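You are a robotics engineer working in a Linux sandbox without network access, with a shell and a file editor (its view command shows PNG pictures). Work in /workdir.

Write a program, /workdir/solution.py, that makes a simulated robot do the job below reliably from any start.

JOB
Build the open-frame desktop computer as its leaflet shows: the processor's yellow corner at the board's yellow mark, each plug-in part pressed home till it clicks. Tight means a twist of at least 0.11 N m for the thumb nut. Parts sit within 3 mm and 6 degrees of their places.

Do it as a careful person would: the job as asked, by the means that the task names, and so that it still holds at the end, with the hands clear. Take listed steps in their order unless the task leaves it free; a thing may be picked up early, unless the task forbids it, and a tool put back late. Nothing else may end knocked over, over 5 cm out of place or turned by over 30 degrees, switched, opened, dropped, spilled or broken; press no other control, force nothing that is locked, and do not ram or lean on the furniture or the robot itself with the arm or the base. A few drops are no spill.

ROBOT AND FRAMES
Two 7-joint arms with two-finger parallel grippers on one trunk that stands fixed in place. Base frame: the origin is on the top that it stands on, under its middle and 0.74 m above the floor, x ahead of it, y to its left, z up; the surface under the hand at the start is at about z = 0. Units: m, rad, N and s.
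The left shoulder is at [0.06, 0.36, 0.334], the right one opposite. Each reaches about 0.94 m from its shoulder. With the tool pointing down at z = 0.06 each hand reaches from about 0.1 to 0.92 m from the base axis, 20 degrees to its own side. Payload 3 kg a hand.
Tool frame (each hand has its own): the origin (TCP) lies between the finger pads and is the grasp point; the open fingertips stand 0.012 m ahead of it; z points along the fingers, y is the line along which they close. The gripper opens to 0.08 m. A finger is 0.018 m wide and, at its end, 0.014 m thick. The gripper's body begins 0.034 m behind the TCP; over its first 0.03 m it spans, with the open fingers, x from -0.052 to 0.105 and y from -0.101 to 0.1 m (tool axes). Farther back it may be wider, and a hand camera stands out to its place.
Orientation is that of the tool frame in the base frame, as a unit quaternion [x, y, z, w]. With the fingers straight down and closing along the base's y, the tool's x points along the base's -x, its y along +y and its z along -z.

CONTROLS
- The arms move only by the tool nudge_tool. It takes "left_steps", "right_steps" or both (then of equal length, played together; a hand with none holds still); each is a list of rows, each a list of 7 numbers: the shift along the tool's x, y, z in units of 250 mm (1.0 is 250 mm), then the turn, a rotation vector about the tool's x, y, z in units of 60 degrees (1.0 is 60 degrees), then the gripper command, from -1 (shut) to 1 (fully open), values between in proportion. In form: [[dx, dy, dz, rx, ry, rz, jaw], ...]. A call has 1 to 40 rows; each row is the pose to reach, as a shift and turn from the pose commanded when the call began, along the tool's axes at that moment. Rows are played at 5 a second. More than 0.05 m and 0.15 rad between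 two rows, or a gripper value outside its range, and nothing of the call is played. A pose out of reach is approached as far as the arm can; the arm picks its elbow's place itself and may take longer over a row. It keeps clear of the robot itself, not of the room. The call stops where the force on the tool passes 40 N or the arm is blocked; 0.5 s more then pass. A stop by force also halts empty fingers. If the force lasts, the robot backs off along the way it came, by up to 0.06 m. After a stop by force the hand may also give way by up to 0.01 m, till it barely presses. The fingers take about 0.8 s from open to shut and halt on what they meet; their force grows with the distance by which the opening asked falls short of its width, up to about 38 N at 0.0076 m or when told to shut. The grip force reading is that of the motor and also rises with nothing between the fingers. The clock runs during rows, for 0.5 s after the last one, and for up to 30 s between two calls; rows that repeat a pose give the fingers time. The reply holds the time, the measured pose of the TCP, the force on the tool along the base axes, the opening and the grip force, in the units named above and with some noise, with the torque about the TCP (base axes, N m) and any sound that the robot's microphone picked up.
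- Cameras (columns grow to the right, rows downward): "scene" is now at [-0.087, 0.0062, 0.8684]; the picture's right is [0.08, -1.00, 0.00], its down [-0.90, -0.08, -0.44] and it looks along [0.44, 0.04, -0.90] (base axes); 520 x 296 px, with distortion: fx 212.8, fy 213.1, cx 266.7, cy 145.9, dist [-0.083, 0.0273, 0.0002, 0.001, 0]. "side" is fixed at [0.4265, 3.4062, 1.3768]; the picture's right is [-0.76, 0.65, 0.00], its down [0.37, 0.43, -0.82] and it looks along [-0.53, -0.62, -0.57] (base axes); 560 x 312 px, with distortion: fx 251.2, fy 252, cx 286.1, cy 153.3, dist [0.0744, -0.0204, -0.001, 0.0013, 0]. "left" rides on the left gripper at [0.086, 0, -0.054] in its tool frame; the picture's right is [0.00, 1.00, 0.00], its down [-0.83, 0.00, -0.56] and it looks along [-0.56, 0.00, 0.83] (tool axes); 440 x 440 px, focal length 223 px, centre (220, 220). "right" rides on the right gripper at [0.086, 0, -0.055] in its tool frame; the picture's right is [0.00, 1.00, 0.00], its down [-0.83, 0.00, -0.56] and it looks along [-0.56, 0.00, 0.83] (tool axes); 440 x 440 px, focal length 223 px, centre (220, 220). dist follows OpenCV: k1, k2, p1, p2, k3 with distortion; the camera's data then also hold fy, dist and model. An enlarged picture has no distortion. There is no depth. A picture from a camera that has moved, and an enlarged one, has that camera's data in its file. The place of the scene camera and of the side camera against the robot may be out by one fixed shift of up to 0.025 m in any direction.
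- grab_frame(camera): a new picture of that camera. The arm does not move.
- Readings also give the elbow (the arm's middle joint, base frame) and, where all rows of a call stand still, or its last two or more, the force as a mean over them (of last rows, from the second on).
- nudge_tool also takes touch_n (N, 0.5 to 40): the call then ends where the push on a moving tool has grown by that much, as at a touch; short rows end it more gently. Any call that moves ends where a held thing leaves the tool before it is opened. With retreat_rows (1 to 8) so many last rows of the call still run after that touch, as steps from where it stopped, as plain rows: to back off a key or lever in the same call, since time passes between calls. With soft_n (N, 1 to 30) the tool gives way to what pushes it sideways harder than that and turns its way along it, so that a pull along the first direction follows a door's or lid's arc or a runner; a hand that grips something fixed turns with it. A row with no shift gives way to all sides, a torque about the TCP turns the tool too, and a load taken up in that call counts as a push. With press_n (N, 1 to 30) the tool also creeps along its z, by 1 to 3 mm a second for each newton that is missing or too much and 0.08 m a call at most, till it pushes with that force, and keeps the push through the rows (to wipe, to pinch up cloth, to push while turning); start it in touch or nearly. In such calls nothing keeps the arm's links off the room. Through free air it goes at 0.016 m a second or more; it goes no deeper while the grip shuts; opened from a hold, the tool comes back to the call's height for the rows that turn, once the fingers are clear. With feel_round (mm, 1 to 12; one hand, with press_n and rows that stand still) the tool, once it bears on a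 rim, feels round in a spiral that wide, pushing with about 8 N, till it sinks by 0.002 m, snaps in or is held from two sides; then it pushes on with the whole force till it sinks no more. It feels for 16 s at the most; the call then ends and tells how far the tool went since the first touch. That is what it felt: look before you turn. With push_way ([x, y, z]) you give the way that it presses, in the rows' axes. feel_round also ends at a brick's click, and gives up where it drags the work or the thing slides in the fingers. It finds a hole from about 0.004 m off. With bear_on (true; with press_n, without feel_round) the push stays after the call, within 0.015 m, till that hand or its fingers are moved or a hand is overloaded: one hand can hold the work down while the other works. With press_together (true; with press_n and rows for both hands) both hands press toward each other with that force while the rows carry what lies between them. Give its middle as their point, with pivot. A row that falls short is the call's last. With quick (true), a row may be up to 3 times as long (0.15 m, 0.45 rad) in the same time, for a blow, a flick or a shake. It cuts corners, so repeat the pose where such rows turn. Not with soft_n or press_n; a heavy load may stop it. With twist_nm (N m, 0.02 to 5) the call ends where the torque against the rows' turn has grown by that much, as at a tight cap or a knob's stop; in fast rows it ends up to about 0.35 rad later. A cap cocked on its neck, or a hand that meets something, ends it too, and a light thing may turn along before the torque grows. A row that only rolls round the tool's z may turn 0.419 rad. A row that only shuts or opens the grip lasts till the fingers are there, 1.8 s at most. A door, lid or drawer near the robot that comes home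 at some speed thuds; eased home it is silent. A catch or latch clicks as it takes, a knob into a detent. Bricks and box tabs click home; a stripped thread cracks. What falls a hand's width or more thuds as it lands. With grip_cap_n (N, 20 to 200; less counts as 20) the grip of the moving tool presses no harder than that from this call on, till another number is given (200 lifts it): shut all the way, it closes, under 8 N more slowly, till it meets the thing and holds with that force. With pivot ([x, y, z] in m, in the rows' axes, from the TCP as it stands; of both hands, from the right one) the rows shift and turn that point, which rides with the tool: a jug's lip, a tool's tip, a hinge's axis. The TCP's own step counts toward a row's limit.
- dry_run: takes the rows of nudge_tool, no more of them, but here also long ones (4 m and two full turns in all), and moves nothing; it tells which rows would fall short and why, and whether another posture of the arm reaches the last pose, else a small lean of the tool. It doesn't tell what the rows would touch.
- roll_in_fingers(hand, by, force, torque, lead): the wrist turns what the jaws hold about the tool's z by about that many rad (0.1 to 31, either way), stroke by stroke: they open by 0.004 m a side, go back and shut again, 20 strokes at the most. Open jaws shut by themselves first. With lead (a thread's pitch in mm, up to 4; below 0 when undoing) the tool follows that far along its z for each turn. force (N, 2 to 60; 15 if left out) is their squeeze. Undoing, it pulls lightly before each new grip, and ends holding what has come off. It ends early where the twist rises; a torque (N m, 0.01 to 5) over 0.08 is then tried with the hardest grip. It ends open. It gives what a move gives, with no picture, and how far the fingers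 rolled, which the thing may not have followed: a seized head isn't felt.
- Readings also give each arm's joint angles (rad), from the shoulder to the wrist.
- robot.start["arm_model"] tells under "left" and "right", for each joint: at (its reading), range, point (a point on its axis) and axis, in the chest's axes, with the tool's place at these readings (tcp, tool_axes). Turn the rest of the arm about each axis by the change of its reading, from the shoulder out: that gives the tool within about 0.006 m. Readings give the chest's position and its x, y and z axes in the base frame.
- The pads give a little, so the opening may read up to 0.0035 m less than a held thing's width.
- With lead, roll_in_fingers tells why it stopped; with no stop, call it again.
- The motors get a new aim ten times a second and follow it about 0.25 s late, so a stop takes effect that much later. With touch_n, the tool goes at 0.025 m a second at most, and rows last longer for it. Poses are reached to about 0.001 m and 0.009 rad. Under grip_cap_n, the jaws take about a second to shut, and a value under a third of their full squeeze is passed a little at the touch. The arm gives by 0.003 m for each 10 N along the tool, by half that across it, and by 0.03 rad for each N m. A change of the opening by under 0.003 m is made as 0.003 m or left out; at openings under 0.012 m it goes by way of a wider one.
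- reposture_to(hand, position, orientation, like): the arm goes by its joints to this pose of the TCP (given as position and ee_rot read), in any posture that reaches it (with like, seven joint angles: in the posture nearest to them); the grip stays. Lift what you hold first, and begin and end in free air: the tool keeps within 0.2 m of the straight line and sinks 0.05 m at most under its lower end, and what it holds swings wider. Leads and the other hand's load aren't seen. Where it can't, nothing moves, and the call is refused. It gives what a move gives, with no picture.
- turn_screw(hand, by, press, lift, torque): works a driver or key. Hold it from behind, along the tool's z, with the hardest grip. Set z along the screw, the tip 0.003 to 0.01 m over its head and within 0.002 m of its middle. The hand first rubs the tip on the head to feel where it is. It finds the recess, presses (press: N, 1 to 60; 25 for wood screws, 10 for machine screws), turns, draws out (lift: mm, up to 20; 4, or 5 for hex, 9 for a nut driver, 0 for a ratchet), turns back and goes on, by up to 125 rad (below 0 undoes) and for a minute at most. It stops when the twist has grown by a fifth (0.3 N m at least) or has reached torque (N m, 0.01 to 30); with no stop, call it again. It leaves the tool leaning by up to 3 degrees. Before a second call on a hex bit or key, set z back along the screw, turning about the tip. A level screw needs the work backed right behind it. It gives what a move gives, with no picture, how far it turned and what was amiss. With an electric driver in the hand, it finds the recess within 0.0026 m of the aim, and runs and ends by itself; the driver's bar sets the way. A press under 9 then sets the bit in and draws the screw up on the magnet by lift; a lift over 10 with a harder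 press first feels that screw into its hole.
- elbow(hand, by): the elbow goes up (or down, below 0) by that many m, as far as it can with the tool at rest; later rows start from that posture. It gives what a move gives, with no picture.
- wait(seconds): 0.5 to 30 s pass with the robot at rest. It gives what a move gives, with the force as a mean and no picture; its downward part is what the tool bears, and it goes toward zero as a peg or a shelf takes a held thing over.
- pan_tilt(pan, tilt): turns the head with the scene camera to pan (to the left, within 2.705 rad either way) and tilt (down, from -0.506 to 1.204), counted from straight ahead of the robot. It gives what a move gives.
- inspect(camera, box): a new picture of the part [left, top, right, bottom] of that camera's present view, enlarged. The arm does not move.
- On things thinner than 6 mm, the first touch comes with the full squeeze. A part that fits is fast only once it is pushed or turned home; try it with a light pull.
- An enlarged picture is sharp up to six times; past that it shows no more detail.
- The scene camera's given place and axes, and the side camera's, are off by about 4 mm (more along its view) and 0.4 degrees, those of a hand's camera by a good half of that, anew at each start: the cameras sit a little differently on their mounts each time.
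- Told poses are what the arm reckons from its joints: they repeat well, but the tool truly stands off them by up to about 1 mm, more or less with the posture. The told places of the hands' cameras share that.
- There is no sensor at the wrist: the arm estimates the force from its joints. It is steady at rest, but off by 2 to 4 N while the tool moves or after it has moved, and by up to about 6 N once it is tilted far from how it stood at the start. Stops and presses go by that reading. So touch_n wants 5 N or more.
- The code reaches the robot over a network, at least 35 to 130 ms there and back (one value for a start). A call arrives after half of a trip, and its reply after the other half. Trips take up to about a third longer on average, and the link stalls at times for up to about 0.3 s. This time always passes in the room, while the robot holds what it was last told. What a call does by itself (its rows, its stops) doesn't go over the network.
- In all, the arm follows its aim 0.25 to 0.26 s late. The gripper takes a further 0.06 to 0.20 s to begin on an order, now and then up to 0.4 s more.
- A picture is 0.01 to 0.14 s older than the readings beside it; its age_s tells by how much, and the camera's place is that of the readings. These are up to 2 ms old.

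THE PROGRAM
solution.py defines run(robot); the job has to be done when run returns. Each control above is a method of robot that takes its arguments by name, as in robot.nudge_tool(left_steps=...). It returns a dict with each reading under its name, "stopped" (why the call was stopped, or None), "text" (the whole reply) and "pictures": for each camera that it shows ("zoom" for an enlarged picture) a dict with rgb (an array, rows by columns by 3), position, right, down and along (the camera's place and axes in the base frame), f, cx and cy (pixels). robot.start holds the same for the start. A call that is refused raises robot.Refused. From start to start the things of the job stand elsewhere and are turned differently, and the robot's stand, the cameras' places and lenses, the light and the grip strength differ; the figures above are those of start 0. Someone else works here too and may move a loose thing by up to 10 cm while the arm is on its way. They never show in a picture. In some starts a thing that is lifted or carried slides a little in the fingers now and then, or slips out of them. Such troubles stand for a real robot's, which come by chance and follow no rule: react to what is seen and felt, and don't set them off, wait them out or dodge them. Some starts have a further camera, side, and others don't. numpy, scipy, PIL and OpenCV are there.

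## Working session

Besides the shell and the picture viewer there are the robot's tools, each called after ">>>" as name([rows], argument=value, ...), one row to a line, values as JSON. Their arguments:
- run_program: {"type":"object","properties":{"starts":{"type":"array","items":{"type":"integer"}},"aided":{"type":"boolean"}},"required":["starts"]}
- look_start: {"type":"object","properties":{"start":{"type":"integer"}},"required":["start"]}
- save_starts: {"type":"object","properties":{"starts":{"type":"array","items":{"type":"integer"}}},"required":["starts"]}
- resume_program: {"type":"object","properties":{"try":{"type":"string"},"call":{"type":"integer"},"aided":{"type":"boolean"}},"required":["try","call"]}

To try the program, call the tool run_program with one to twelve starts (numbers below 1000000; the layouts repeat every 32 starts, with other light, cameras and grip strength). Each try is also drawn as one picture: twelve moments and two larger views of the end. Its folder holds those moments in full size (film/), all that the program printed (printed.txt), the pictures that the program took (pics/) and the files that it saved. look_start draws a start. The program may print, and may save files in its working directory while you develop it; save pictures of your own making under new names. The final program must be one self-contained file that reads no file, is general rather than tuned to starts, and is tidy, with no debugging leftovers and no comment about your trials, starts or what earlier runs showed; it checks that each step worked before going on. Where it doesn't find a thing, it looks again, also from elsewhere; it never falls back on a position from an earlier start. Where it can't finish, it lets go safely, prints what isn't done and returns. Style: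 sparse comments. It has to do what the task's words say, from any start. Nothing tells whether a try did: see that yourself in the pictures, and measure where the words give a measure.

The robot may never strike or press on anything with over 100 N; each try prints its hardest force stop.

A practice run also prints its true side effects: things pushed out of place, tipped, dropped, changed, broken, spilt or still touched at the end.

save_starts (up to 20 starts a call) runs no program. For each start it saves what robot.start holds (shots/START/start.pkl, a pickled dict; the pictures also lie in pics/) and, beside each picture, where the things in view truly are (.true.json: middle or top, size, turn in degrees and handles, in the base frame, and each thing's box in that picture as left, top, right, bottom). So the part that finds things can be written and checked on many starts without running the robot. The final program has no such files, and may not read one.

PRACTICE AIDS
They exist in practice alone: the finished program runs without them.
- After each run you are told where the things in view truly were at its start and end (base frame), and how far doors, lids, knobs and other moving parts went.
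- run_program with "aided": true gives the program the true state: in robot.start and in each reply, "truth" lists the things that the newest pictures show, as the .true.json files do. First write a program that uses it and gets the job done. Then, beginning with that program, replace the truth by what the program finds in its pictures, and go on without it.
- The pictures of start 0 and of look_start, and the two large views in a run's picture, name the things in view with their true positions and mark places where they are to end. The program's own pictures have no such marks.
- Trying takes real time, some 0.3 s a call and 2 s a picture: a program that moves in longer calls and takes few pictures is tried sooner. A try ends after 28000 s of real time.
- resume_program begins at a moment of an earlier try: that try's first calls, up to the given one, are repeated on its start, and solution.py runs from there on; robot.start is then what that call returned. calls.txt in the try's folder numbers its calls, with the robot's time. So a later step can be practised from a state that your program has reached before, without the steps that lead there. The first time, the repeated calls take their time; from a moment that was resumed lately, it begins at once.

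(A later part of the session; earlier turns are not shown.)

```bash
cd /workdir; cat dev/p2_parts.py dev/p6_grip.py
```

```text
# ---------------------------------------------------------------- the parts
# Each has its origin under its middle, with x to the right, y to the rear and z up as the leaflet draws it.

SIGNS = list(itertools.product((-1, 1), (-1, 1)))
UPRIGHT, UPSIDE_DOWN = [pose()], [pose(rx=180)]
ON_X, ON_Y = [pose(ry=90), pose(ry=-90)], [pose(rx=90), pose(rx=-90)]
ANY_WAY = UPRIGHT + UPSIDE_DOWN + ON_X + ON_Y
FLIPS, QUARTERS = [pose(rx=180), pose(ry=180), pose(rz=180)], [pose(rz=90), pose(rz=180), pose(rz=270)]
STUDS = [(76 * x, 76 * y) for x, y in SIGNS]
BOARD_ON_STAND = 23.0


class Part:
    """`body`: the box to grip; `turns`: its symmetry about z (0 if round); `rests`: how it is laid out;
    `rivals`: turns about its middle that leave it looking nearly the same."""

    def __init__(self, name, solids, body=None, turns=1, rests=UPRIGHT, rivals=(), step=1.5):
        self.name, self.shape, self.turns = name, Shape(solids, step), turns
        self.body = None if body is None else np.reshape(body, (3, 2)).astype(float)
        self.rests = list(rests)
        self.rivals = [pose(*self.shape.middle) @ turn @ pose(*-self.shape.middle) for turn in rivals]
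        self.radius = self.shape.radius

    def balls(self, T):
        """Balls that cover the part at pose T."""
        counts = np.ceil(self.shape.half / 14).astype(int)
        cell = self.shape.half / counts
        middles = list(itertools.product(*((2 * np.arange(n) + 1 - n) * c for n, c in zip(counts, cell))))
        return np.c_[apply(T, self.shape.middle + middles), np.full(len(middles), norm(cell))]


def overturned(part):
    return pose(*part.shape.middle, rx=180) @ pose(*-part.shape.middle)


def block(x, y, a, b, z0, z1, paint, **more):
    return box(x - a, x + a, y - b, y + b, z0, z1, paint, **more)


def socket(x, y, a, b, top, wall, paint, foot=0.0):
    return [block(x, y, a, b, foot, top, paint), block(x, y, a - wall, b - wall, top, top + 0.02, 'mouth')]


def ring(r, height, paint):
    return [lathe(0, 0, [(r - 0.5, 0), (r, 0.5), (r, height - 0.5), (r - 0.5, height)], paint, 32, crease=50),
            disc(0, 0, 2.8, height + 0.03, 'mouth', 20, weight=0.4), disc(0, 0, 2.8, -0.01, 'mouth', 20, weight=0.4)]


def corner_mark(x, y, z):
    return prism([(x, y), (x + 12, y), (x, y + 12)], z, z + 0.05, 'yellow')


def board_solids():
    solids = [block(0, 0, 85, 85, -3, 0, 'pcb'), box(-85, -60.3, -51.2, 56, -0.5, 30, 'steel', bevel=0.6),
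              block(-14, -47, 43, 10.7, 0, 3, 'black'), block(-10, 12, 23.75, 23.75, 0, 3, 'black'),
              block(-10, 12, 17.1, 17.1, 0, 3.05, 'gold'), corner_mark(-41.35, -19.33, 0)]
    solids += [disc(x, y, 5.5, 0.03, 'gold') for x, y in STUDS]
    for row in [(-36, 73, 13.4, 3.7, 7, 1.6, 'black'), (4, 73, 9.15, 5.4, 12, 1.8, 'steel'),
                (35, 4, 3.5, 66, 7.4, 1.55, 'black'), (56, 4, 3.5, 66, 7.4, 1.55, 'black'),
                (77, 4, 6.5, 27, 12, 1.85, 'cream'), (76, -46, 5.35, 7.9, 9, 1.6, 'black'),
                (-11, -71, 45, 3.9, 11.5, 2.1, 'cream')]:
        solids += socket(*row)
    for a, b in SIGNS:
        solids += [block(-10 + 22.85 * a, 12 + 18.05 * b, 1.45, 6.25, 3, 5.9, 'steel'),
                   block(-10 + 18.05 * a, 12 + 22.85 * b, 6.25, 1.45, 3, 5.9, 'steel'),
                   block(-14 + 38.2 * a, -47 + 12.15 * b, 6.1, 0.85, 0, 7.3, 'black')]
    for a in (-1, 1):
        solids += [block(-14 + 43.05 * a, -47, 1.25, 13, 0, 7.3, 'black'),
                   lathe(-10, 12 + 36.5 * a, [(1.8, 0), (1.8, 17), (0.8, 19)], 'gold', 12)]
    for y in range(-12, 44, 11):
        solids += [block(-52.4, y, 3.25, 3.25, 0, 6, 'frame'), lathe(-45, y, [(2.5, 0), (2.5, 5.7)], 'steel', 12)]
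    return solids


def holder_solids():
    solids = [prism(rounded(-115, 115, -117.5, 117.5, 6), 0, 8, 'rack')]
    for x, y, a, b, top in [(-88, 35, 6.5, 68.5, 15), (-50, 35, 6.5, 68.5, 15), (-5, 60, 8.8, 29.3, 18),
                            (85, 73, 15.4, 6, 14), (85, 25, 11.4, 7.5, 18), (0, -97.3, 59.5, 3.4, 19.5)]:
        solids.append(block(x, y, a, b, 8, top, 'rack'))
    return solids + socket(35, -12, 8, 10.4, 15.5, 5.2, 'rack', 8) + socket(-20, -85, 47.5, 6.7, 17, 5.4, 'rack', 8)


LEAFLET = Part('leaflet', [block(0, 148.5, 210, 148.5, -2, 0, 'white').moved(pose(rx=63))], step=6)
MAT = Part('mat', [box(-620, 630, -900, 0, -2, 0, 'table')], step=6)
FOOTING = Part('robot', [
    lathe(0, 0, [(54, 0), (54, 20), (44, 70)], 'frame'), box(-80, 68, -30, 30, 60, 135, 'black')] + [
    solid.moved(pose(60, y)) for y in (-360, 360) for solid in (
        prism([(14, -96), (14, 96), (-140, -74), (-140, 74)], 0, 16, 'white'),
        Solid([(*p, z) for x, r, z in ((0, 74, 0), (0, 74, 30), (0, 57, 140), (-90, 66, 0), (-90, 60, 95))
               for p in circle(x, 0, r)], 'white'),
        lathe(0, 0, [(58, 140), (58, 333)], 'white'))], step=5)
FRAME = Part('frame', [prism(rounded(-107.1, 107.1, -107.1, 107.1, 11.6), 1.6, 11.9, 'frame'),
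                       box(-100.4, 100.4, -105.3, -97.4, 12, 12.2, 'stripe')]
             + [lathe(x, y, [(2.1, 12), (2.1, 36.7), (1.05, 38.2)], 'white', 16) for x, y in STUDS], step=2)
STUD = Part('stud', [lathe(0, 0, [(2.1, 0), (2.1, 7.7), (1.05, 9.2)], 'white')], step=0.5)
HOLDER = Part('card holder', holder_solids(), step=2.5)
PAD = Part('processor block', [block(0, 0, 16, 26, 0, 14, 'white', bevel=0.6)], (-16, 16, -26, 26, 0, 14), rivals=FLIPS)
REST = Part('board rest', [block(0, 0, 60, 60, 0, 20, 'white', weight=0.01)])
BOARD = Part('main board', board_solids(), (-85, -60.3, -51.2, 56, 7, 30))
SPACER = Part('spacer', ring(6, 14, 'gold'), (-6, 6, -6, 6, 0, 14), 0, step=0.7)
NUT = Part('thumb nut', ring(7.95, 10, 'red'), (-8, 8, -8, 8, 0, 10), 0, step=0.7)
DRIVE = Part('drive', [block(0, 0, 40, 9.9, 0, 2.1, 'black'), block(0, 0, 40, 9.8, 2.1, 9, 'teal')]
             + [block(0, 4.5 * k, 40, 0.78, 9, 12.8, 'teal') for k in range(-2, 3)],
             (-40, 40, -10, 10, 0, 12.8), 2)
PROCESSOR = Part('processor', [block(0, 0, 20, 20, 0, 1.4, 'pcb'), block(0, 0, 19.9, 19.9, -0.02, 0, 'green', weight=0),
                               block(0, 0, 16.5, 16.5, 1.4, 4.5, 'steel', bevel=0.35), corner_mark(-15, -15, 4.5)],
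                 (-16.5, 16.5, -16.5, 16.5, 1.4, 4.5), rivals=QUARTERS, step=1)
STICK = Part('boot stick', [block(0, 0, 6, 2.3, 0, 10, 'steel'), block(0, 0, 9, 4, 9.5, 41.8, 'yellow', bevel=1.2)],
             (-9, 9, -4, 4, 11, 42), 2, rivals=FLIPS[:1], step=1)
WIRELESS = Part('wireless card', [block(0, 0, 10.5, 0.8, 0, 4, 'gold'), block(0, 0, 10.5, 0.8, 4, 32, 'green'),
                                  box(-9.4, 9.4, -3.1, -0.8, 9, 28, 'steel')],
                (-10.4, 10.4, -3.2, 0.8, 8, 32), rivals=FLIPS, step=1)
SINK = Part('heat sink', [block(3.06 * k, 0, 0.55, 28, 11, 34, 'fins', weight=1.0 if abs(k) == 9 else 0.25)
                          for k in range(-9, 10)]
            + [block(0, 0, 28, 28, 7.9, 11, 'fins'), block(0, 0, 27.9, 27.9, 7.85, 7.9, 'steel', weight=0),
               block(0, 0, 17.7, 17.7, 0, 4.4, 'orange'), block(0, 0, 8, 42.5, 4.4, 7.4, 'steel')]
            + [disc(0, y, 2.75, z, 'mouth', 16) for y in (-36.5, 36.5) for z in (4.39, 7.43)]
            + [lathe(23.5 * a, 23.5 * b, [(1.4, 34), (1.4, 39), (1, 40)], 'steel', 12) for a, b in SIGNS],
            (-28, 28, -28, 28, 8, 34), 2)
FAN = Part('fan', [block(0, 0, 28, 28, 0, 14, 'orange'), disc(0, 0, 25.8, 14.03, 'black', 48),
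                   disc(0, 0, 25.8, -0.01, 'black', 48), block(0, 0, 26, 1.5, -0.1, 0, 'orange'),
                   block(0, 0, 1.5, 26, -0.1, 0, 'orange')]
           + [disc(23.5 * a, 23.5 * b, 2.1, z, 'mouth', 12) for a, b in SIGNS for z in (14.03, -0.01)],
           (-28, 28, -28, 28, 0, 14), 4)
MEMORY = Part('memory module', [block(0, 0, 0.7, 63, 0, 4, 'gold'), block(0, 0, 0.7, 63, 4, 7, 'pcb'),
                                block(0, 0, 3, 66.5, 6.3, 33.8, 'red'), box(-3.25, 3.25, 29.8, 62.3, 27, 34, 'white')],
              (-3, 3, -66, 66, 7, 33.7), rivals=FLIPS)
POWER = Part('power module', [block(0, 0, 3.4, 24, 0, 11, 'black'),
                              block(0, 0, 4.5, 25, 10.5, 40, 'purple', bevel=0.6)],
             (-4.5, 4.5, -25, 25, 11, 40), 2, rivals=FLIPS[:1])
BUTTON = Part('power button', [block(0, 0, 2.45, 5, 0, 8, 'black'), block(0, 0, 7.9, 7.9, 7.9, 24, 'white', bevel=0.8),
                               lathe(0, 0, [(5.4, 24), (5.4, 25.5)], 'green')],
              (-8, 8, -8, 8, 8, 24), 2, ON_X[:1] + ON_Y[:1], QUARTERS[:1], step=0.8)
CARD = Part('graphics card', [box(-58, 92, -0.8, 1.8, 9, 66, 'black'), block(0, 0, 42, 0.8, 4.2, 9, 'black'),
                              box(-42, -31.1, -0.8, 0.8, 0, 4.2, 'gold'), box(-28.9, 42, -0.8, 0.8, 0, 4.2, 'gold'),
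                              box(-54, 90, -17, -0.8, 11, 65.5, 'blue', bevel=0.8),
                              box(-59.3, -58, -17, 1.8, 9, 70, 'steel')],
            (-54, 90, -17, 1.8, 9, 66), 1, ON_Y[:1])

DRAB = CARD, SINK, BUTTON, PAD  # their colours tell little
IN_HOLDER = [(MEMORY, pose(-88, 35, 9)), (MEMORY, pose(-50, 35, 9)), (POWER, pose(-5, 60, 9)),
             (STICK, pose(85, 25, 9)), (WIRELESS, pose(85, 73, 9))]
STOCKED = Part('card holder', HOLDER.shape.solids + [s.moved(T) for part, T in IN_HOLDER for s in part.shape.solids],
               step=2.5)


# ---------------------------------------------------------------- choosing a grip

DOWN = np.array([0, 0, -1.0])
NUT_OPENING = 19.5
PAD_FACE = np.array([(x, 0, z) for x in np.arange(-8.5, 9) for z in np.arange(-9.875, 12, 0.25)])


class Seat:
    """Where a part belongs on its `base`. It meets the base `mouth` above there; it may be let go `stands` above."""

    def __init__(self, part, base, place, mouth, stands=0.0):
        self.part, self.base, self.local, self.mouth, self.stands = part, base, pose(*place), mouth, stands
        self.clicks = part not in (SPACER, BOARD, NUT, PROCESSOR, PAD)

    @property
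    def T(self):
        return self.base.T @ self.local


class Grip:
    """The tool's pose in the part's frame; the fingertips reach `depth` past the face that they come from."""

    def __init__(self, T, width, depth=0.0, cost=0.0, rough=False):
        self.T, self.width, self.depth, self.cost, self.rough = T, width, depth, cost, rough


@functools.lru_cache(None)
def grips(part, way, tilts=(0,)):
    """Grips that come along `way`, one of the part's axes; the best come first."""
    way, found = np.array(way), []
    down = np.abs(way).argmax()
    for across, sign, whole in itertools.product({0, 1, 2} - {down}, (1, -1), (False, True)):
        body = part.body.copy()
        if whole:
            body[across] = part.shape.points[:, across].min(), part.shape.points[:, across].max()
        size, middle = body[:, 1] - body[:, 0], body.mean(1)
        repeated = down == 2 and (part.turns != 1 and sign < 0 or part.turns in (0, 4) and across == 0)
        repeated |= whole and (way[2] < 0 or np.abs(body - part.body).max() < 2)
        if size[across] > 68 or repeated or (part is BUTTON and across == 2):
            continue
        T = np.eye(4)
        T[:3, 1], T[:3, 2] = sign * np.eye(3)[across], way
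        T[:3, 0] = np.cross(T[:3, 1], T[:3, 2])
        length = size[3 - down - across]
        depths = {min(d, size[down] - 0.3) for d in (3.3, 4.5, 5.5, 6.5, 8, 11, 14, 18, 22)}
        offsets = np.linspace(-1, 1, 11) * max(length / 2 - 9, length / 2 + 4 if length < 45 else 0)
        if part.turns == 0 and across != 2:
            depths, offsets = (depths, [0]) if down == 2 else ([size[down] - 0.3], offsets)
        pads = [grid((8, 0, 9), 1) + (0, side * (size[across] / 2 - 0.8), 3) for side in (-1, 1)]
        for depth, offset, tilt in itertools.product(depths, offsets, tilts):
            G = T.copy()
            G[:3, 3] = middle + way * (depth - size[down] / 2) + offset * T[:3, 0]
            G = G @ pose(ry=tilt) @ pose(z=-12)
            overlap, under = min(1, (length / 2 + 9 - abs(offset)) / min(18, length)), apply(G, PAD_FACE)
            area = ((under > body[:, 0]) & (under < body[:, 1])).all(1).mean() * 18 * 22
            cost = (16 * min(18, length) / (area + 1) + 2 * (1 - overlap) + abs(offset) / 20 + abs(tilt) / 12
                    + size[across] / 100)
            if (cost < 16 and clearance(finger_shape(round(size[across]) + 2), G, [(part.shape, pose())]) > 0
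                    and (not whole or all(part.shape.distance(apply(G, pad)).min() < 0 for pad in pads))):
                found.append(Grip(G, size[across], depth, cost + whole))
    return sorted(found, key=lambda grip: grip.cost)


def equals(part, T):
    """The poses that leave the part looking as it does at T."""
    return [T @ pose(rz=turn) for turn in np.arange(0, 360, 360 / (part.turns or 36))]


def room_for(tool, opening, things):
    """How far the hand keeps off the things, the bench and the zone that the robot guards round its arms' feet."""
    hand = hand_shape(round(2 * opening) / 2)
    palm = apply(tool, hand.samples[hand.samples[:, 2] < -33, :3])[:, :2] - SHOULDERS[int(tool[1, 3] < 0)]
    room = min(norm(palm, axis=1).min() - 103, 0.8 + apply(tool, hand.points)[:, 2].min())
    return room if room < 0 else min(room, clearance(hand, tool, things))


def hidden(tool, things):
    """Does anything stand between the hand's camera and its fingertips?"""
    eye = (tool @ MOUNT)[:3, 3]
    sight = apply(tool, (0, 0, 8)) - eye
    return any(shape.cast(apply(inv(T), eye), unit(sight)[None] @ T[:3, :3])[0][0] < norm(sight) - 3
               for shape, T in things)


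def tightness(room):
    return np.inf if room < 0.3 else 1.5 / (room + 0.3)


def awkward(tool):
    return 0.1 * (1 + tool[0, 0])


def loosened(width):
    return max(12.0, width + 4)


def screwing(tool, seat):
    return hand_down(*seat.T[:2, 3], seat.T[2, 3] + 16.5, yaw_of(tool) + 180)


def nut_hold(aside, lean):
    """Leans the hand about its fingertips and sets the pads' middle aside from the nut's."""
    return pose(aside, 0, 12, ry=lean) @ pose(z=-12)


class Plan:
    """`arm` takes the thing with `grip`; with a `second` grip it then hands it to the other arm."""

    def __init__(self, cost=np.inf, arm=None, grip=None, opening=None, tool=None, second=None):
        self.cost, self.arm, self.grip, self.opening, self.tool, self.second = cost, arm, grip, opening, tool, second


class Planner:
    """Weighs grips on one thing; `slack` is how much tighter than planned a seat may turn out."""

    def __init__(self, bench, thing, slack=0.0, without=()):
        self.bench, self.thing, self.slack = bench, thing, slack
        self.efforts, self.rooms, self.known_seconds = {}, {}, {}
        self.things = bench.standing(thing, *without) + bench.walls()[:2]

    def effort(self, arm, T):
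        key = arm, tuple(np.round(T[:3, 3] / 30)), tuple(np.round(T[:3, :3].ravel() * 3))
        if key not in self.efforts:
            space = Space(arm.chain, self.bench.room, [], ())
            self.efforts[key] = 0.4 * arm.posture(T, space, False, abs(T[2, 2]) < 0.8)[0]
        return self.efforts[key] + self.refusals(arm, T)

    def refusals(self, arm, T):
        return sum(2 * near(S, T, 15, 181) + 7 * near(S, T, 6, 20) for other, S in self.bench.refused if other is arm)

    def taking(self, tool, grip):
        """The cost of taking the thing with the tool there, and how far to open for it."""
        options = []
        for extra in 16, 10, 6:
            opening = max(12, min(80, grip.width + extra))
            room = room_for(tool, opening, self.things)
            options.append((tightness(room) + 4 / extra, opening))
            if room > 3:
                break
        cost, opening = min(options)
        return cost + (np.isfinite(cost) and hidden(tool, self.things)), opening

    def setting(self, tool, grip, seat):
        """The cost of setting the thing down with the tool there, and how far above its seat to let go."""
        if seat.part is NUT:
            upright = screwing(tool, seat)
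            room = room_for(shifted(tool, z=4), 20, self.things)
            cost = tightness(room + self.slack) + 4 * hidden(upright, self.things)
            return cost + (np.isfinite(cost) and 60 / (np.ptp(self.arc(upright)) + 1)), 0.0
        options = [(np.inf, 0.0)]
        for rise in np.unique(np.linspace(0, seat.stands, 3)):
            above = shifted(tool, z=rise)
            room = min(room_for(above, opening, self.things) for opening in (grip.width, loosened(grip.width)))
            cost = tightness(room if room > 0.3 else min(0.3, room + self.slack))
            options.append((cost + (0.7 + rise / 3 if rise else 0), rise))
            if room > 2:
                break
        return min(options)

    def arc(self, tool, hold=(0, 0)):
        """How far the hand can roll either way round a nut."""
        def free(angle):
            key = round(yaw_of(tool @ pose(rz=angle)) / 2), hold
            if key not in self.rooms:
                self.rooms[key] = room_for(tool @ pose(rz=angle) @ nut_hold(*hold), NUT_OPENING, self.things)
            return self.rooms[key] > 0.5
        return np.array([way * len(list(itertools.takewhile(free, way * np.arange(1, 25)))) for way in (-2, 2)])

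    def endings(self, grip, seat):
        return [(*self.setting(T @ grip.T, grip, seat), T @ grip.T) for T in equals(seat.part, seat.T)]

    def easiest(self, arm, options):
        """Of (cost, extra, tool) options, the best once the arm's effort is counted."""
        best = np.inf, None, None
        for cost, extra, tool in sorted(options, key=lambda option: option[0] + awkward(option[2])):
            if cost + awkward(tool) >= best[0]:
                break
            best = min(best, (cost + awkward(tool) + self.effort(arm, tool), extra, tool), key=lambda option: option[0])
        return best

    def direct(self, seat):
        """One hand takes the thing from above and sets it in."""
        part, best = self.thing.part, Plan()
        for grip in grips(part, tuple(DOWN), (0, -15, 15)) if self.thing.T[2, 2] > 0.7 else ():
            if grip.cost + 0.7 >= best.cost:
                break
            ends = self.endings(grip, seat)
            if grip.cost + min(end[0] for end in ends) + 0.4 >= best.cost:
                continue
            starts = [(*self.taking(T @ grip.T, grip), T @ grip.T) for T in equals(part, self.thing.T)]
            for arm in self.bench.arms:
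                start, end = self.easiest(arm, starts), self.easiest(arm, ends)
                if grip.cost + start[0] + end[0] < best.cost:
                    best = Plan(grip.cost + start[0] + end[0], arm, grip, *start[1:])
        return best

    def seconds(self, seat, arm):
        """The best few grips with which that arm can set the thing in, each with its cost."""
        if arm not in self.known_seconds:
            found = []
            for grip in grips(seat.part, tuple(DOWN)):
                if found and grip.cost > found[0][0] + 1.2:
                    break
                cost = grip.cost + self.easiest(arm, self.endings(grip, seat))[0]
                found = sorted(found + [(cost, grip)], key=lambda pair: pair[0])
            self.known_seconds[arm] = [(cost, grip) for cost, grip in found[:30] if np.isfinite(cost)]
        return self.known_seconds[arm]

    def least(self, seat, *arms):
        """What it costs to set the thing in with the best of these arms, wherever it is taken from."""
        return min([cost for arm in arms for cost, _ in self.seconds(seat, arm)], default=np.inf)

    def relayed(self, seat):
        """One hand takes the thing as it lies and hands it to the other."""
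        part, best = self.thing.part, Plan()
        for arm in self.bench.arms:
            seconds = self.seconds(seat, arm.other)
            for T in equals(part, self.thing.T) if seconds else ():
                way = np.round(DOWN @ T[:3, :3] * 0.62)
                if DOWN @ T[:3, :3] @ way < (0.8 if part.turns else 0.99):
                    continue
                for grip in grips(part, tuple(way), (0, -15, 15, -30, 30)):
                    if grip.cost + seconds[0][0] + 0.8 >= best.cost:
                        break
                    cost, opening = self.taking(T @ grip.T, grip)
                    cost += grip.cost
                    for more, second in seconds:
                        if cost + more >= best.cost:
                            break
                        total = cost + more + tightness(between(grip, second))
                        if total < best.cost and total + self.effort(arm, T @ grip.T) < best.cost:
                            best = Plan(total + self.effort(arm, T @ grip.T), arm, grip, opening, T @ grip.T, second)
        return best

    def pinch(self, v):
        """Judges a pinch of yaw, lean, roll and shift from the thing's middle: (cost, (grip, opening), tool)."""
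        thing = self.thing
        tool = hand_down(*thing.middle, *v[:2]) @ pose(rx=v[2]) @ pose(v[3], 0, v[5])
        P = apply(inv(tool) @ thing.T, thing.part.shape.samples[:, :3])
        P = P[(np.abs(P[:, 0]) < 9) & (P[:, 2] < 12)]
        if len(P) < 4 or P[:, 2].min() < -26 or not 3 < np.ptp(P[:, 1]) < 72:
            return np.inf, None, None
        width, middle = np.ptp(P[:, 1]), (P[:, 1].max() + P[:, 1].min()) / 2
        ends = [P[side * (P[:, 1] - middle) > width / 2 - 0.5] for side in (-1, 1)]
        hold = min(np.minimum(9 - np.abs(end[:, 0]), 12 - end[:, 2]).max() for end in ends)
        aside = np.sign(v[4]) * np.clip(abs(v[4]) - 25, 0, 38 - width / 2)
        tool, opening = tool @ pose(y=middle + aside), np.clip(width + 2 * abs(aside) + 9, 12, 80)
        skew = 1 - np.abs(tool[:3, 1] @ thing.T[:3, :3]).max() if thing.part.turns else 0
        cost = 8 / (hold + 0.01) + 20 * skew + (np.abs(v[1:4]) / (40, 15, 40)).sum() + (abs(middle) + abs(aside)) / 6
        if cost < 25:
            wrist = np.array([apply(tool, (0, 0, -back)) for back in (130, 190, 250, 310)])
            free = np.min([ball_distance(wrist, STAND) - 20] + [box_distance(wrist, *b) for b in self.bench.room]) - 55
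            room = min(room_for(tool, jaw, self.things) for jaw in np.linspace(opening, width, 2 + int(abs(aside) / 6)))
            cost += min(tightness(room), 30 - room) + max(0, 10 - free) / 5
        else:
            cost += 60
        return cost, (Grip(inv(thing.T) @ tool, width, 18 - P[:, 2].min(), rough=True), opening), tool

    def rough(self):
        """Any pinch by which the thing can be carried to a roomier place."""
        rng, reach = np.random.default_rng(len(self.bench.refused)), self.thing.part.radius
        low, high = np.array([(-180, -35, -25, -reach - 6, -60, -reach / 2 - 12), (180, 60, 25, reach + 6, 60, 6)])
        seeds = rng.uniform(low, high, (2500, 6))
        seeds[:, 1:3] *= rng.random((2500, 2)) < (0.7, 0.3)
        options = []
        for v in sorted(seeds, key=lambda v: self.pinch(v)[0])[:24]:
            best = self.pinch(v)
            for spread in 0.97 ** np.arange(70):
                step = rng.normal(size=6) * spread * (12, 12, 8, 5, 15, 3) * (rng.random(6) < 0.5)
                trial = self.pinch(v + step)
                v, best = (v + step, trial) if trial[0] < best[0] else (v, best)
            options += [best] * int(best[0] < 30)
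        log('pinches', np.array([option[0] for option in options]))  #dbg
        (cost, extra, tool), arm = min(((self.easiest(arm, options), arm) for arm in self.bench.arms),
                                       key=lambda pair: pair[0][0])
        return Plan() if tool is None else Plan(cost, arm, *extra, tool)


def between(first, second):
    """The room between two hands that hold one part."""
    least = 6.0
    for a, b in (first.width, second.width + 10), (loosened(first.width) + 2, second.width):
        least = min(least, clearance(hand_shape(round(a)), first.T, [(hand_shape(round(b)), second.T)]))
        if least < 0.3:
            break
    return least
```

```bash
cd /workdir; cat dev/p4_hand.py dev/dev.py dev/off.py
```

```text
# ---------------------------------------------------------------- one arm with its hand and camera

# Stretches of a pad's outline: both ends and the way out of the pad.
PAD_EDGES = np.array([((8.8, 2.5, 9.3), (8.8, 8, 9.3), (0, 0, 1)), ((8.8, 9.5, 7.5), (8.8, 9.5, -3), (0, 1, 0)),
                      ((-8, 2.5, -6.2), (-8, 7, -6.2), (0, 0, -1)), ((-0.6, 8.1, -6.2), (-6.6, 8.1, -6.2), (0, 1, 0))])


@functools.lru_cache(None)
def hand_shape(opening):
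    camera, stalk = [(93, -49), (71, -62), (85, -85), (108, -70)], [(20, -88), (25, -102), (75, -66), (82, -80)]
    solids = [box(-21, 21, -101, 101, -125, -34, 'finger'), box(-52, -20, -17, 17, -82, -45, 'finger')]
    solids += [Solid([(x, y, z) for x, z in side for y in (-16, 16)], 'finger') for side in (camera, stalk)]
    outline = [(9, 0, 12), (9, 14, 12), (9, 0, -5), (10.5, 25, -22), (10.5, 25, -34), (10.5, 11, -34)]
    solids += [Solid([(a * x, side * (opening / 2 + y), z) for x, y, z in outline for a in (-1, 1)], 'finger')
               for side in (-1, 1)]
    return Shape(solids, step=4)


@functools.lru_cache(None)
def finger_shape(opening):
    return Shape(hand_shape(opening).solids[-2:], step=4)


def clearance(shape, T, things):
    """How far the shape at pose T keeps off these (shape, pose) pairs, counted up to 6 mm."""
    least, back = 6.0, inv(T)
    middles = apply(back, [S[:3, :3] @ other.middle + S[:3, 3] for other, S in things])
    for apart, (other, S) in zip(shape.distance(middles), things):
        if apart < other.radius + least:
            corners = apply(inv(S) @ T, shape.points)
            low, high = corners.min(0) - least, corners.max(0) + least
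            if (low < other.middle + other.half).all() and (high > other.middle - other.half).all():
                edges = apply(back @ S, other.edges[:, other.edges[2] > low[2]].T)
                least = min(least, other.distance(corners).min(), shape.distance(edges).min(initial=least))
    return least


def camera_pose(picture):
    T = pose(*(1000 * np.array(picture['position'])))
    T[:3, :3] = Rotation.from_matrix(np.c_[picture['right'], picture['down'], picture['along']]).as_matrix()
    return T


def pad_shift(view, tool, opening):
    """How far the dark finger pads seem to stand off their place, in the tool's axes, and how well they showed."""
    ends = np.array([(edge + np.outer((1, 1, 0), (0, opening / 2, 0))) * (1, side, 1)
                     for edge in PAD_EDGES for side in (-1, 1)])
    a, b, out = (view.project(apply(tool, P)) for P in (ends[:, 0], ends[:, 1], ends[:, 0] + ends[:, 2]))
    across = unit(b - a) @ np.array([[0.0, 1.0], [-1.0, 0.0]])
    across = (across * np.sign((across * (out - a)).sum(1, keepdims=True)))[:, None]
    points, best = np.linspace(ends[:, 0], ends[:, 1], 8), np.zeros(3)
    for span, grain, step in (10, 0.8, 3.0), (1.6, 0.2, 1.2), (0.4, 0.05, 1.0):
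        shifts = best + grid((span, span, 1.4 * span), grain) @ MOUNT[:3, :3].T
        uv = view.project(apply(tool, points[:, :, None] + shifts))
        inner, outer = (view.sample(uv + k * step * across, 0.7 * step)[..., 0] for k in (-1, 1))
        rise = (np.exp(outer) - np.exp(inner)).mean(0)
        if step > 2:
            scores = (np.clip(outer - inner, -0.4, 0.6) - 0.3 * inner).mean((0, 1))
        else:
            scores = (rise / (np.abs(rise).max(1, keepdims=True) + 2)).mean(0)
        best = shifts[scores.argmax()]
    return best, scores.max()


def hand_looking(eye, target, yaw=0.0):
    along = unit(np.subtract(target, eye))
    right = unit(np.cross(pose(rz=yaw)[:3, 0], along))
    T = pose(*eye)
    T[:3, :3] = np.c_[right, np.cross(along, right), along]
    return T @ inv(MOUNT)


class Arm:
    """`T` is the tool's measured pose, `aim` its commanded one, `camera` the camera's true pose on the tool."""

    def __init__(self, robot, side, bench):
        self.robot, self.side, self.bench = robot, side, bench
        self.chain = Chain(robot.start['arm_model'][side], pose(*(1000 * np.array(robot.start['chest position']))))
        self.home = hand_down(260, self.chain.points[0, 1], 480)
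        self.jaw, self.other, self.attitude = 80.0, None, self.home
        self.read(robot.start)
        self.aim = self.T
        self.camera = inv(self.T) @ camera_pose(robot.start['pictures'][side])

    def read(self, reply):
        def value(name):
            return np.array(reply[f'{self.side}_{name}'], float)
        self.T = pose(*(1000 * value('position')))
        self.T[:3, :3] = Rotation.from_quat(value('ee_rot')).as_matrix()
        self.q, self.width = value('joint angles'), 1000 * float(value('grip_width'))
        self.force, self.moment, self.squeeze = value('contact_force'), value('moment'), float(value('finger_force'))
        self.stopped, self.text = reply['stopped'], reply['text']
        heard = ' '.join(line for line in self.text.split('\n') if line.startswith('heard'))
        self.bench.clicks += heard.count('snap') - heard.count('pop')

    @property
    def balked(self):
        """The last move fell short, and not for a light touch."""
        return any(words in self.text for words in ('out of reach', 'was blocked', 'passed its limit'))

    @property
    def held(self):
        return next((thing for thing in self.bench.things if thing.on is self), None)

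    def play(self, rows, **options):
        """Runs through rows of (pose, opening); tells whether it got to the end."""
        steps = [[*(untwist(inv(self.aim) @ T) / np.repeat([250, 60], 3)).tolist(), float(jaw) / 40 - 1]
                 for T, jaw in rows]
        self.read(self.robot.nudge_tool(**{self.side + '_steps': steps}, **options))
        poses, self.jaw = [self.aim] + [T for T, _ in rows], rows[-1][1]
        arrived = not self.stopped and 'out of reach' not in self.text
        if "row's line" in self.text:
            line = [a @ twist(k * untwist(inv(a) @ b)) for a, b in zip(poses, poses[1:]) for k in np.linspace(0, 1, 30)]
            self.aim = min(line, key=lambda T: norm((T - self.T) * (60, 60, 60, 1)))
        else:
            self.aim = poses[-1] if arrived and 'press_n' not in options else self.T
        self.check_hold()
        return arrived

    def check_hold(self, least=0.7):
        """The fingers let go of whatever else they have shut on, once the part has left them."""
        if self.held and self.jaw == 0 and (self.width < least or 'left the tool' in self.text):
            if self.width > 0.7:
                self.open_to(loosened(self.width))
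            raise Lost

    def rows(self, a, b, step=25.0):
        d = untwist(inv(a) @ b)
        n = int(max(norm(d[:3]) / step, norm(d[3:]) / 6)) + 1
        return [(a @ twist(d * (k + 1) / n), self.jaw) for k in range(n)]

    def move(self, *goals, step=25.0, **options):
        rows = [row for a, b in zip((self.aim, *goals), goals) for row in self.rows(a, b, step)]
        return all(self.play(rows[i:i + 40], **options) for i in range(0, len(rows), 40))

    def open_to(self, opening):
        self.play([(self.aim, min(opening, 80.0))])

    @property
    def grip(self):
        return Grip(inv(self.held.local), self.width + 1)

    @property
    def load(self):
        return self.held.part.balls(self.held.local) if self.held else ()

    def space(self, other=None, hands=True):
        """With the other arm at the joint angles `other`; its hand counts only with `hands`."""
        P, r = self.other.chain.balls(self.other.q if other is None else other, self.other.load)
        count = None if hands else len(self.chain.radii) - len(HAND_BALLS) - 1
        return Space(self.chain, self.bench.room, self.bench.boxes(), np.c_[P[0], r][:count], self.load)

    def posture(self, T, space, in_transit=True, thorough=True):
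        """The least awkward joint angles for T, with their cost."""
        best = np.inf, None
        for spare in (0, 60, 300) if thorough else (0,):
            Q = self.chain.postures(T, self.q, spare)
            if len(Q):
                free = space.clearance(Q, in_transit)
                cramped = np.maximum(0, 30 - free) / 15 + np.maximum(0, 15 - free) / 1.5
                cost = self.chain.strain(Q) + cramped + 0.1 * np.abs(Q - self.q).max(1)
                cost[free < 0] = np.inf
                best = min(best, (cost.min(), Q[cost.argmin()]), key=lambda pair: pair[0])
            if best[0] < 3:
                break
        return best

    def go(self, T, q=None):
        """A planned move through free air."""
        space = self.space()
        q = self.posture(T, space)[1] if q is None else q
        if q is None:
            return False
        for attempt in range(3):
            self.rise(40 * attempt)
            path = space.path(self.q, q, attempt)
            if path and self.follow(path, T):
                return True
            if path and self.stopped == 'leant':
                break
        log('go failed', self.side, show(T), path is None)  #dbg
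        return False

    def reposture(self, T, q):
        self.read(self.robot.reposture_to(hand=self.side, position=(T[:3, 3] / 1000).tolist(), like=q.tolist(),
                                          orientation=Rotation.from_matrix(T[:3, :3]).as_quat().tolist()))

    def swing(self, q, T=None, splits=3):
        """One move by the joints, in shorter steps if the robot won't take it at once; tells whether it got there."""
        goal, start, self.stopped = self.chain.tools(q)[0] if T is None else T, (self.T, self.q), None
        try:
            self.reposture(goal, q)
        except self.robot.Refused:
            if splits and np.abs(q - self.q).max() > 0.15 and self.swing((self.q + q) / 2, None, splits - 1):
                return self.swing(q, T, splits - 1)
            needed = self.held or T is not None
            return needed and not self.stopped and near(goal, self.T, 80, 30) and self.move(goal, touch_n=14)
        if self.stopped and 'leant on' in self.text:
            with contextlib.suppress(self.robot.Refused):
                self.reposture(*start)
            self.stopped = 'leant'
        self.aim = self.T if self.stopped else goal
        self.check_hold()
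        return not self.stopped

    def follow(self, path, T):
        stops = [q for a, b in zip(path, path[1:])
                 for q in np.linspace(a, b, int(np.abs(b - a)[:6].max() / 1.2) + 2)[1:]]
        return all(self.swing(q) or not self.stopped for q in stops[:-1]) and self.swing(stops[-1], T)

    def lifted(self, T, q, space, least=0.0, way=(0, 0, 1)):
        """The first pose on the way up from T that is clear of all things, with its joint angles."""
        best = -np.inf, T, q
        for height in np.arange(least, least + 141, 10):
            above = shifted(T, *(height * np.array(way)))
            (q,), (solved,) = self.chain.solve(above, [q], rounds=12)
            free = space.clearance(q)[0] - height / 40
            if solved and free > best[0]:
                best = free, above, q
            if not solved or free + height / 40 > 20:
                break
        return best

    def glide(self, *goals):
        """Short straight moves through free air that keep the arm's posture."""
        for T in goals:
            path = self.chain.line(self.q, T)
            if not (path and self.follow([self.q, *path], T)):
                log('glide failed', self.side, show(T), path is None)  #dbg
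                return False
        return True

    def rise(self, least=0.0):
        outward = unit(min(self.aim[:2, 3] - SHOULDERS, key=norm))
        for way in (0, 0, 1), (*(0.7 * outward), 0.7):
            free, above, _ = self.lifted(self.aim, self.q, self.space(), least, way)
            if gap(above, self.aim)[0] > 1:
                self.glide(above)
            if free > 0:
                break

    def park(self):
        places = [shifted(self.home, x, 0, z) for x, z in ((0, 0), (90, 20), (170, -60))]
        if gap(self.T, self.home)[0] > 20 and not any(self.go(T) for T in places):
            raise Trouble(f'the {self.side} arm found no way back')

    def look(self, zoom=1.0, at=None):
        middle = np.array([220.0, 220.0])
        if at is not None:
            P = apply(inv(self.T @ MOUNT), at)
            middle = np.clip(middle + 223 * P[:2] / max(P[2], 1), 220 / zoom, 440 - 220 / zoom)
        frame = np.clip(np.r_[middle - 220 / zoom, middle + 220 / zoom], 0, 440)
        self.read(self.robot.wait(seconds=0.5))
        self.check_hold()
        picture = self.robot.inspect(camera=self.side, box=frame.tolist())['pictures']['zoom']
        view = View(picture, self.T @ self.camera)
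        for arm in self, self.other:
            view.moving[arm] = (finger_shape if arm is self else hand_shape)(round(arm.width)), arm.T
            if arm.held:
                view.moving[arm.held] = arm.held.part.shape, arm.held.T
        return view

    def calibrate(self):
        """Finds where the camera truly sits from a picture of the fingers."""
        self.open_to(50)
        found = []
        for lean in 0, -12, 10, -25:
            if self.go(self.home @ pose(ry=lean)):
                shift, score = pad_shift(self.look(2.1, apply(self.T, (4, 0, 2))), self.T, self.width)
                log('calibration', self.side, shift, score)  #dbg
                found += [shift] * int(score > 0.6)
                agreed = [other for other in found if norm(other - shift) < 0.6]
                if len(agreed) > 1:
                    self.camera = shifted(self.camera, *-np.mean(agreed, 0))
                    return
        raise Trouble(f'the {self.side} camera does not show the fingers well enough')

    def frame_on(self, points, margin):
        """A picture that just takes in these points."""
        P = apply(inv(self.T @ MOUNT), points)
        uv = P[:, :2] / np.maximum(P[:, 2:], 20)
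        low, high = np.maximum(uv.min(0), -0.98), np.minimum(uv.max(0), 0.98)
        half = (high - low).max() / 2 + margin / np.median(P[:, 2])
        view = self.look(np.clip(0.98 / half, 1, 6), apply(self.T @ MOUNT, 100 * np.r_[(low + high) / 2, 1]))
        view.close = True
        return view


import pickle, time, traceback, json, base64, warnings
warnings.filterwarnings('ignore', 'Gimbal')
np.set_printoptions(suppress=True, precision=2, linewidth=200)
LOG = open('log.txt', 'w')
PARTS = {k: v for k, v in globals().items() if isinstance(v, Part)}
def log(*a):
    print(*[round(float(x), 2) if isinstance(x, (float, np.floating)) else ','.join('%.1f' % v for v in x) if isinstance(x, np.ndarray) and x.ndim == 1 else x for x in a], file=LOG, flush=True)
def tilt_of(T): return np.degrees(np.arccos(np.clip(T[2, 2], -1, 1)))
def wrap(angle, period=360.0): return (angle + period / 2) % period - period / 2
def show(T):
    return np.r_[T[:3, 3], Rotation.from_matrix(T[:3, :3]).as_euler('xyz', degrees=True)]
class Spy:
    def __init__(s, robot):
        s.r = robot; s.start = robot.start; s.Refused = robot.Refused; s.n = 0; s.full = open('full.txt', 'w'); s.t = 0; s.t0 = time.time()
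    def __getattr__(s, name):
        def f(**kw):
            s.n += 1
            brief = {k: (np.round(v[-1], 3).tolist(), len(v)) if k.endswith('_steps') else v for k, v in kw.items()}
            try: r = getattr(s.r, name)(**kw)
            except s.Refused as e:
                log('#%d' % s.n, name, 'REFUSED', e); print('#%d' % s.n, name, brief, 'REFUSED', e, file=s.full, flush=True); raise
            print('#%d' % s.n, name, brief, '\n' + r['text'], file=s.full, flush=True)
            s.t = r.get('t', s.t)
            if name == 'inspect' or name == 'wait' and 'heard' not in r['text'] and not r['stopped']: pass
            else:
                extra = [l for l in r['text'].split('\n') if l and not l.startswith(('t:', 'left_', 'right_', 'chest', 'head pan', 'left joints allow', 'right joints allow', 'stops so far'))]
                side = kw.get('hand') or ('left' if 'left_steps' in kw else 'right')
                opts = {k: v for k, v in kw.items() if not k.endswith('_steps') and k not in ('hand', 'position', 'orientation', 'like')}
                if (extra or set(opts) - {'touch_n', 'pan', 'tilt'} or r['stopped']) and side + '_position' in r:
                    log('#%d' % s.n, name, opts, 'z %.1f F' % (1000 * r[side + '_position'][2]), np.array(r[side + '_contact_force']), 'Mz', r[side + '_moment'][2], 'w %.1f' % (1000 * r[side + '_grip_width']), ' | '.join(extra).replace('the force on the tool changed by as much as was asked', 'TOUCH').replace("; the commanded pose now lies on the row's line, as far along as the tool got", ' (on line)'))
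            return r
        return f
def checkpoint(job, label, *_):
    import io, sys, types
    def plain(o, memo):
        if isinstance(o, Spy): return ('@', 'robot')
        if isinstance(o, Part): return ('@', [k for k, v in PARTS.items() if v is o][0])
        if type(o).__name__ in ('Thing', 'Arm', 'Bench', 'Job', 'Chain', 'Seat', 'Grip'):
            if id(o) not in memo:
                memo[id(o)] = None; memo[id(o)] = (type(o).__name__, {k: plain(v, memo) for k, v in o.__dict__.items()})
            return ('#', id(o))
        if isinstance(o, list): return [plain(x, memo) for x in o]
        if isinstance(o, tuple): return ('()', [plain(x, memo) for x in o])
        if isinstance(o, dict): return ('{}', [(plain(k, memo), plain(v, memo)) for k, v in o.items()])
        if isinstance(o, View): return None
        return o
    memo = {}; root = plain(job, memo)
    pickle.dump((job.robot.n, root, memo), open('ck_%s.pk' % label, 'wb'))
    log('== checkpoint', label, 'call', job.robot.n, 't', job.robot.t, 'real %.0f' % (time.time() - job.robot.t0))
def restore(data, robot):
    n, root, memo = pickle.loads(data); made = {k: object.__new__(globals()[c]) for k, (c, _) in memo.items()}
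    def back(o):
        if isinstance(o, list): return [back(x) for x in o]
        if isinstance(o, tuple):
            t, v = o
            return (robot if v == 'robot' else PARTS[v]) if t == '@' else made[v] if t == '#' else tuple(back(x) for x in v) if t == '()' else {back(a): back(b) for a, b in v}
        return o
    for k, (c, d) in memo.items(): made[k].__dict__.update({a: back(b) for a, b in d.items()})
    robot.n = n
    for o in made.values():
        for a, v in dict(Bench=dict(refused=[], barren=[], sweeps=1), Job=dict(undone=[], missing=None, moves=0, fell=False), Thing=dict(doubtful=False, origin=np.eye(4)), Arm=dict(attitude=hand_down(0, 0, 0))).get(type(o).__name__, {}).items(): o.__dict__.setdefault(a, v)
    job = back(root); job.bench.footing = job.bench.things[0]
    return job
def dump(tag, robot, views, shape, T0, T):
    names = {id(p.shape): k for k, p in PARTS.items()}
    def name(sh): return names.get(id(sh)) or [(s.points, s.paint) for s in sh.solids]
    pickle.dump(dict(shape=name(shape), T0=T0, T=T, views=[dict(rgb=v.rgb, f=v.f, c=v.c, T=v.T, others=[(name(s), X) for s, X in v.others]) for v in views]), open('%03d_%s.pk' % (robot.n, tag), 'wb'))
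import json,glob,os,sys,numpy as np,cv2
from scipy.spatial.transform import Rotation as Rot
def load(f):
    j=json.load(open(f[:-4]+'.json')); j['rgb']=cv2.imread(f)[:,:,::-1].copy(); j['file']=f
    for k in('position','right','down','along'): j[k]=np.array(j[k])
    return j
def camRT(c):
    M=np.c_[c['right'],c['down'],c['along']]; U,_,V=np.linalg.svd(M); return U@V,c['position']
def session(d):
    f=sorted(glob.glob(d+'/pics/*_zoom.png')); tags=[l.split()[1:4] for l in open(d+'/printed.txt') if l.startswith('VIEW')]
    S={}
    for a,t in zip(f,tags): 
        c=load(a); c['tag']=t; S.setdefault(t[0],[]).append(c)
    return S
def sheet(ims,out,cols,scale=1):
    ims=[cv2.resize(i,None,fx=scale,fy=scale,interpolation=cv2.INTER_CUBIC if scale>1 else cv2.INTER_AREA) if scale!=1 else i for i in ims]
    h=max(i.shape[0] for i in ims);w=max(i.shape[1] for i in ims);r=(len(ims)+cols-1)//cols
    M=np.zeros((r*h,cols*w,3),np.uint8)
    for k,i in enumerate(ims): M[k//cols*h:k//cols*h+i.shape[0],k%cols*w:k%cols*w+i.shape[1]]=i if i.ndim==3 else i[...,None]
    cv2.imwrite(out,M[:,:,::-1])
def gam(im,g=.6):
    x=im/255.; x=x/max(np.percentile(x,99.5),.2); return (np.clip(x,0,1)**g*255).astype(np.uint8)
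for _f in ('p0_base','p1_fit','p2_parts','p2_find','p2_stray','p3_arm','p4_hand','p5_bench','dbg'):
    if os.path.exists(f'/workdir/dev/{_f}.py'): exec(open(f'/workdir/dev/{_f}.py').read())
np.set_printoptions(suppress=True,precision=3,linewidth=170)
def camT(c):
    T=np.eye(4); T[:3,:3],p=camRT(c); T[:3,3]=p*1000; return T
def ortho(view,T,x0,x1,y0,y1,res=.15,gridmm=10,g=.6):
    xs=np.arange(x0,x1,res); ys=np.arange(y1,y0,-res); X,Y=np.meshgrid(xs,ys)
    uv=view.project(apply(T,np.stack([X,Y,0*X],-1))).astype(np.float32)
    im=cv2.remap(gam(view.rgb,g),uv,None,cv2.INTER_CUBIC)
    if gridmm:
        ov=im.copy()
        for x in np.arange(np.ceil(x0/gridmm)*gridmm,x1,gridmm):
            u=int(round((x-x0)/res)); cv2.line(ov,(u,0),(u,im.shape[0]),(0,255,255),1); cv2.putText(im,'%d'%x,(u+2,12),0,.4,(255,255,0),1)
        for y in np.arange(np.ceil(y0/gridmm)*gridmm,y1,gridmm):
            v=int(round((y1-y)/res)); cv2.line(ov,(0,v),(im.shape[1],v),(0,255,255),1); cv2.putText(im,'%d'%y,(2,v-2),0,.4,(255,255,0),1)
        im=cv2.addWeighted(im,.75,ov,.25,0)
    return im
def bind(shape):
    """per sample: solid, vertex a, vertex b, t"""
    out=[]
    for s in shape.samples:
        so=shape.solids[int(s[14])]; best=None
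        for a,b,n1,n2 in so.edges:
            if np.allclose(n1,s[6:9]) and np.allclose(n2,s[9:12]):
                t=(s[:3]-a)@(b-a)/((b-a)@(b-a))
                if -1e-6<=t<=1+1e-6 and norm(a+t*(b-a)-s[:3])<1e-5: best=(a,b,t);break
        a,b,t=best
        out.append((int(s[14]),norm(so.points-a,axis=1).argmin(),norm(so.points-b,axis=1).argmin(),t))
    return out
def bundle(build,par,pics,T,C=None,sigC=(1e-4,)*6,sigT=(3,3,3,1,1,2),sigD=(.4,.4,.4,.08,.08,.08),ground='table',reach=(1.5,1.5,1,1,.7,.7,.5,.5,.4,.4),sigP=2.,fixed=(),D=None,step=1.5,others=None):
    """T: part pose; C: camera correction; D: per-view deviation"""
    C=np.eye(4) if C is None else C; par=dict(par); names=[k for k in par if k not in fixed]; par0=dict(par)
    views=[View(c,c['T'] if 'T' in c else camT(c),c.get('others',())) for c in pics]; told=[v.T for v in views]
    D=np.zeros((len(pics),6)) if D is None else D.copy(); totC=np.zeros(6); totT=np.zeros(6); n=len(names)
    for span in reach:
        sh=Shape(build(par),step)
        off=np.cumsum([0]+[len(s.points) for s in sh.solids])
        ia=np.zeros(len(sh.samples),int); ib=ia.copy(); tt=np.zeros(len(ia))
        for i,so in enumerate(sh.solids):
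            m=np.flatnonzero(sh.samples[:,14]==i)
            if not len(m): continue
            A=np.array([e[0] for e in so.edges]);B=np.array([e[1] for e in so.edges]); P=sh.samples[m,:3]
            t=np.clip(((P[:,None]-A)*(B-A)).sum(-1)/np.maximum(((B-A)**2).sum(-1),1e-12),0,1); d=norm(A+t[...,None]*(B-A)-P[:,None],axis=-1); e=d.argmin(1)
            tt[m]=t[np.arange(len(m)),e]
            ia[m]=off[i]+norm(so.points[None]-A[e][:,None],axis=-1).argmin(1); ib[m]=off[i]+norm(so.points[None]-B[e][:,None],axis=-1).argmin(1)
        dV=[(np.vstack([s.points for s in build({**par,k:par[k]+.01})])-sh.points)/.01 for k in names]
        sh.samples=np.c_[sh.samples,np.arange(len(ia))]
        Js=[];R=[]
        for i,v in enumerate(views):
            v.T=told[i]@C@twist(D[i])
            o=Outline(sh,T,v,ground,most=3000)
            if len(o.uv)<4: continue
            px=max(2.,span*np.median(o.scale)); st=max(1.,round(px/6)); offs,found=peaks(o,int(np.ceil(px/st)),st)
            J=np.zeros((len(offs),n+12+6*len(views))); ids=o.samples[:,15].astype(int)
            for k in range(n):
                d=dV[k][ia[ids]]*(1-tt[ids,None])+dV[k][ib[ids]]*tt[ids,None]
                if d.any(): J[:,k]=((v.project(apply(T,o.points+.01*d))-o.uv)*o.across).sum(1)/.01
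            J[:,n:n+6]=o.slopes(T,T); Jc=-o.slopes(T,v.T); J[:,n+6:n+12]=Jc; J[:,n+12+6*i:n+18+6*i]=Jc
            Js.append(J);R.append(np.c_[offs,found,o.weight,np.full(len(offs),px)])
        J=np.vstack(Js);offs,found,wt,px=np.vstack(R).T
        sig=np.maximum(np.r_[[sigP]*n,sigT,sigC,np.tile(sigD,len(views))],1e-4); tot=np.r_[[par[k]-par0[k] for k in names],totT,totC,D.ravel()]
        x=np.zeros(J.shape[1])
        for width in(1,.6,.4,.3):
            w=wt*found/(1+((offs-J@x)/(width*px))**2)**2/(.5*px)**2
            H=J.T*w@J+np.diag(sig**-2.); x=np.linalg.solve(H,J.T*w@offs-tot/sig**2)
        for k,nm in enumerate(names): par[nm]+=x[k]
        T=T@twist(x[n:n+6]); totT+=x[n:n+6]; C=C@twist(x[n+6:n+12]); totC+=x[n+6:n+12]; D+=x[n+12:].reshape(-1,6)
    sd=np.sqrt(np.diag(np.linalg.inv(H)))
    print(' '.join('%s=%.2f%s'%(k,par[k],'?' if sd[i]>.15 else '') for i,k in enumerate(names)))
    print('T',show(T),'C',np.round(untwist(C),2),'score %.2f'%((wt*found*np.exp(-((offs-J@x)/(.6*px))**2)).sum()/wt.sum()))
    for i,v in enumerate(views): v.T=told[i]@C@twist(D[i])
    return par,T,C,D,views,Shape(build(par),step)
class P_(dict):
    __getattr__=dict.__getitem__
def slotp(name,x,y,a,b,h): return {name+'x':x,name+'y':y,name+'a':a,name+'b':b,name+'h':h}
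def slotb(p,n,paint,z0=0,**k): return box(p[n+'x']-p[n+'a'],p[n+'x']+p[n+'a'],p[n+'y']-p[n+'b'],p[n+'y']+p[n+'b'],z0,p[n+'h'],paint,**k)
def survey(s):
    d=(glob.glob(f'/workdir/runs/00[89]_start{s}')+glob.glob(f'/workdir/runs/*_start{s}'))[0]
    f=sorted(glob.glob(d+'/pics/*_zoom.png')); T={}
    for l in json.load(open(d+'/truth.json')):
        for t in (l or []): T[(t['name'],tuple(t['centre']))]=t
    return [load(a) for a in f],list(T.values()),d
def pics(run):
    return {int(os.path.basename(f)[:3]):load(f) for f in sorted(glob.glob(f'/workdir/runs/{run}/pics/*_zoom.png'))}
import pickle
def case(f):
    d=pickle.load(open(f,'rb')); sh=lambda n: globals()[n].shape if isinstance(n,str) else Shape([Solid(p,c,weight=0) for p,c in n])
    vs=[View(dict(rgb=v['rgb'],f=v['f'],cx=v['c'][0]+.5,cy=v['c'][1]+.5),v['T'],[(sh(n),X) for n,X in v['others']]) for v in d['views']]
    for v in vs: v.close=True
    return sh(d['shape']),d['T0'],d['T'],vs,d['shape']
MOUNT = pose(86.0, 0, -54.5) @ pose(ry=-34.1) @ pose(rz=90)
def replay(run,use_fix=False):
    """call number -> picture dict with corrected pose T and tool pose"""
    import re,ast
    P=list(pics(run).values()); out={}; tool={}; fix={}; k=0
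    for l in open(f'/workdir/runs/{run}/log.txt'):
        m=re.match(r'calibration (left|right) \[(.*?)\]',l)
        if m and use_fix: fix[m[1]]=pose(*-np.array(m[2].split(),float))
    for l in open(f'/workdir/runs/{run}/full.txt'):
        m=re.match(r'(left|right)_(position|ee_rot): (\[.*\])',l)
        if m:
            T=tool.setdefault(m[1],np.eye(4)); v=np.array(ast.literal_eval(m[3]))
            if m[2]=='position': T[:3,3]=1000*v
            else: T[:3,:3]=Rot.from_quat(v).as_matrix()
        m=re.match(r"#(\d+) inspect \{'camera': '(\w+)'",l)
        if m:
            c=P[k]; k+=1; c['T']=camT(c)
            if m[2] in tool: c['tool']=t=tool[m[2]].copy(); c['T']=t@fix.get(m[2],np.eye(4))@inv(t)@c['T']
            out[int(m[1])]=c
    return out
```

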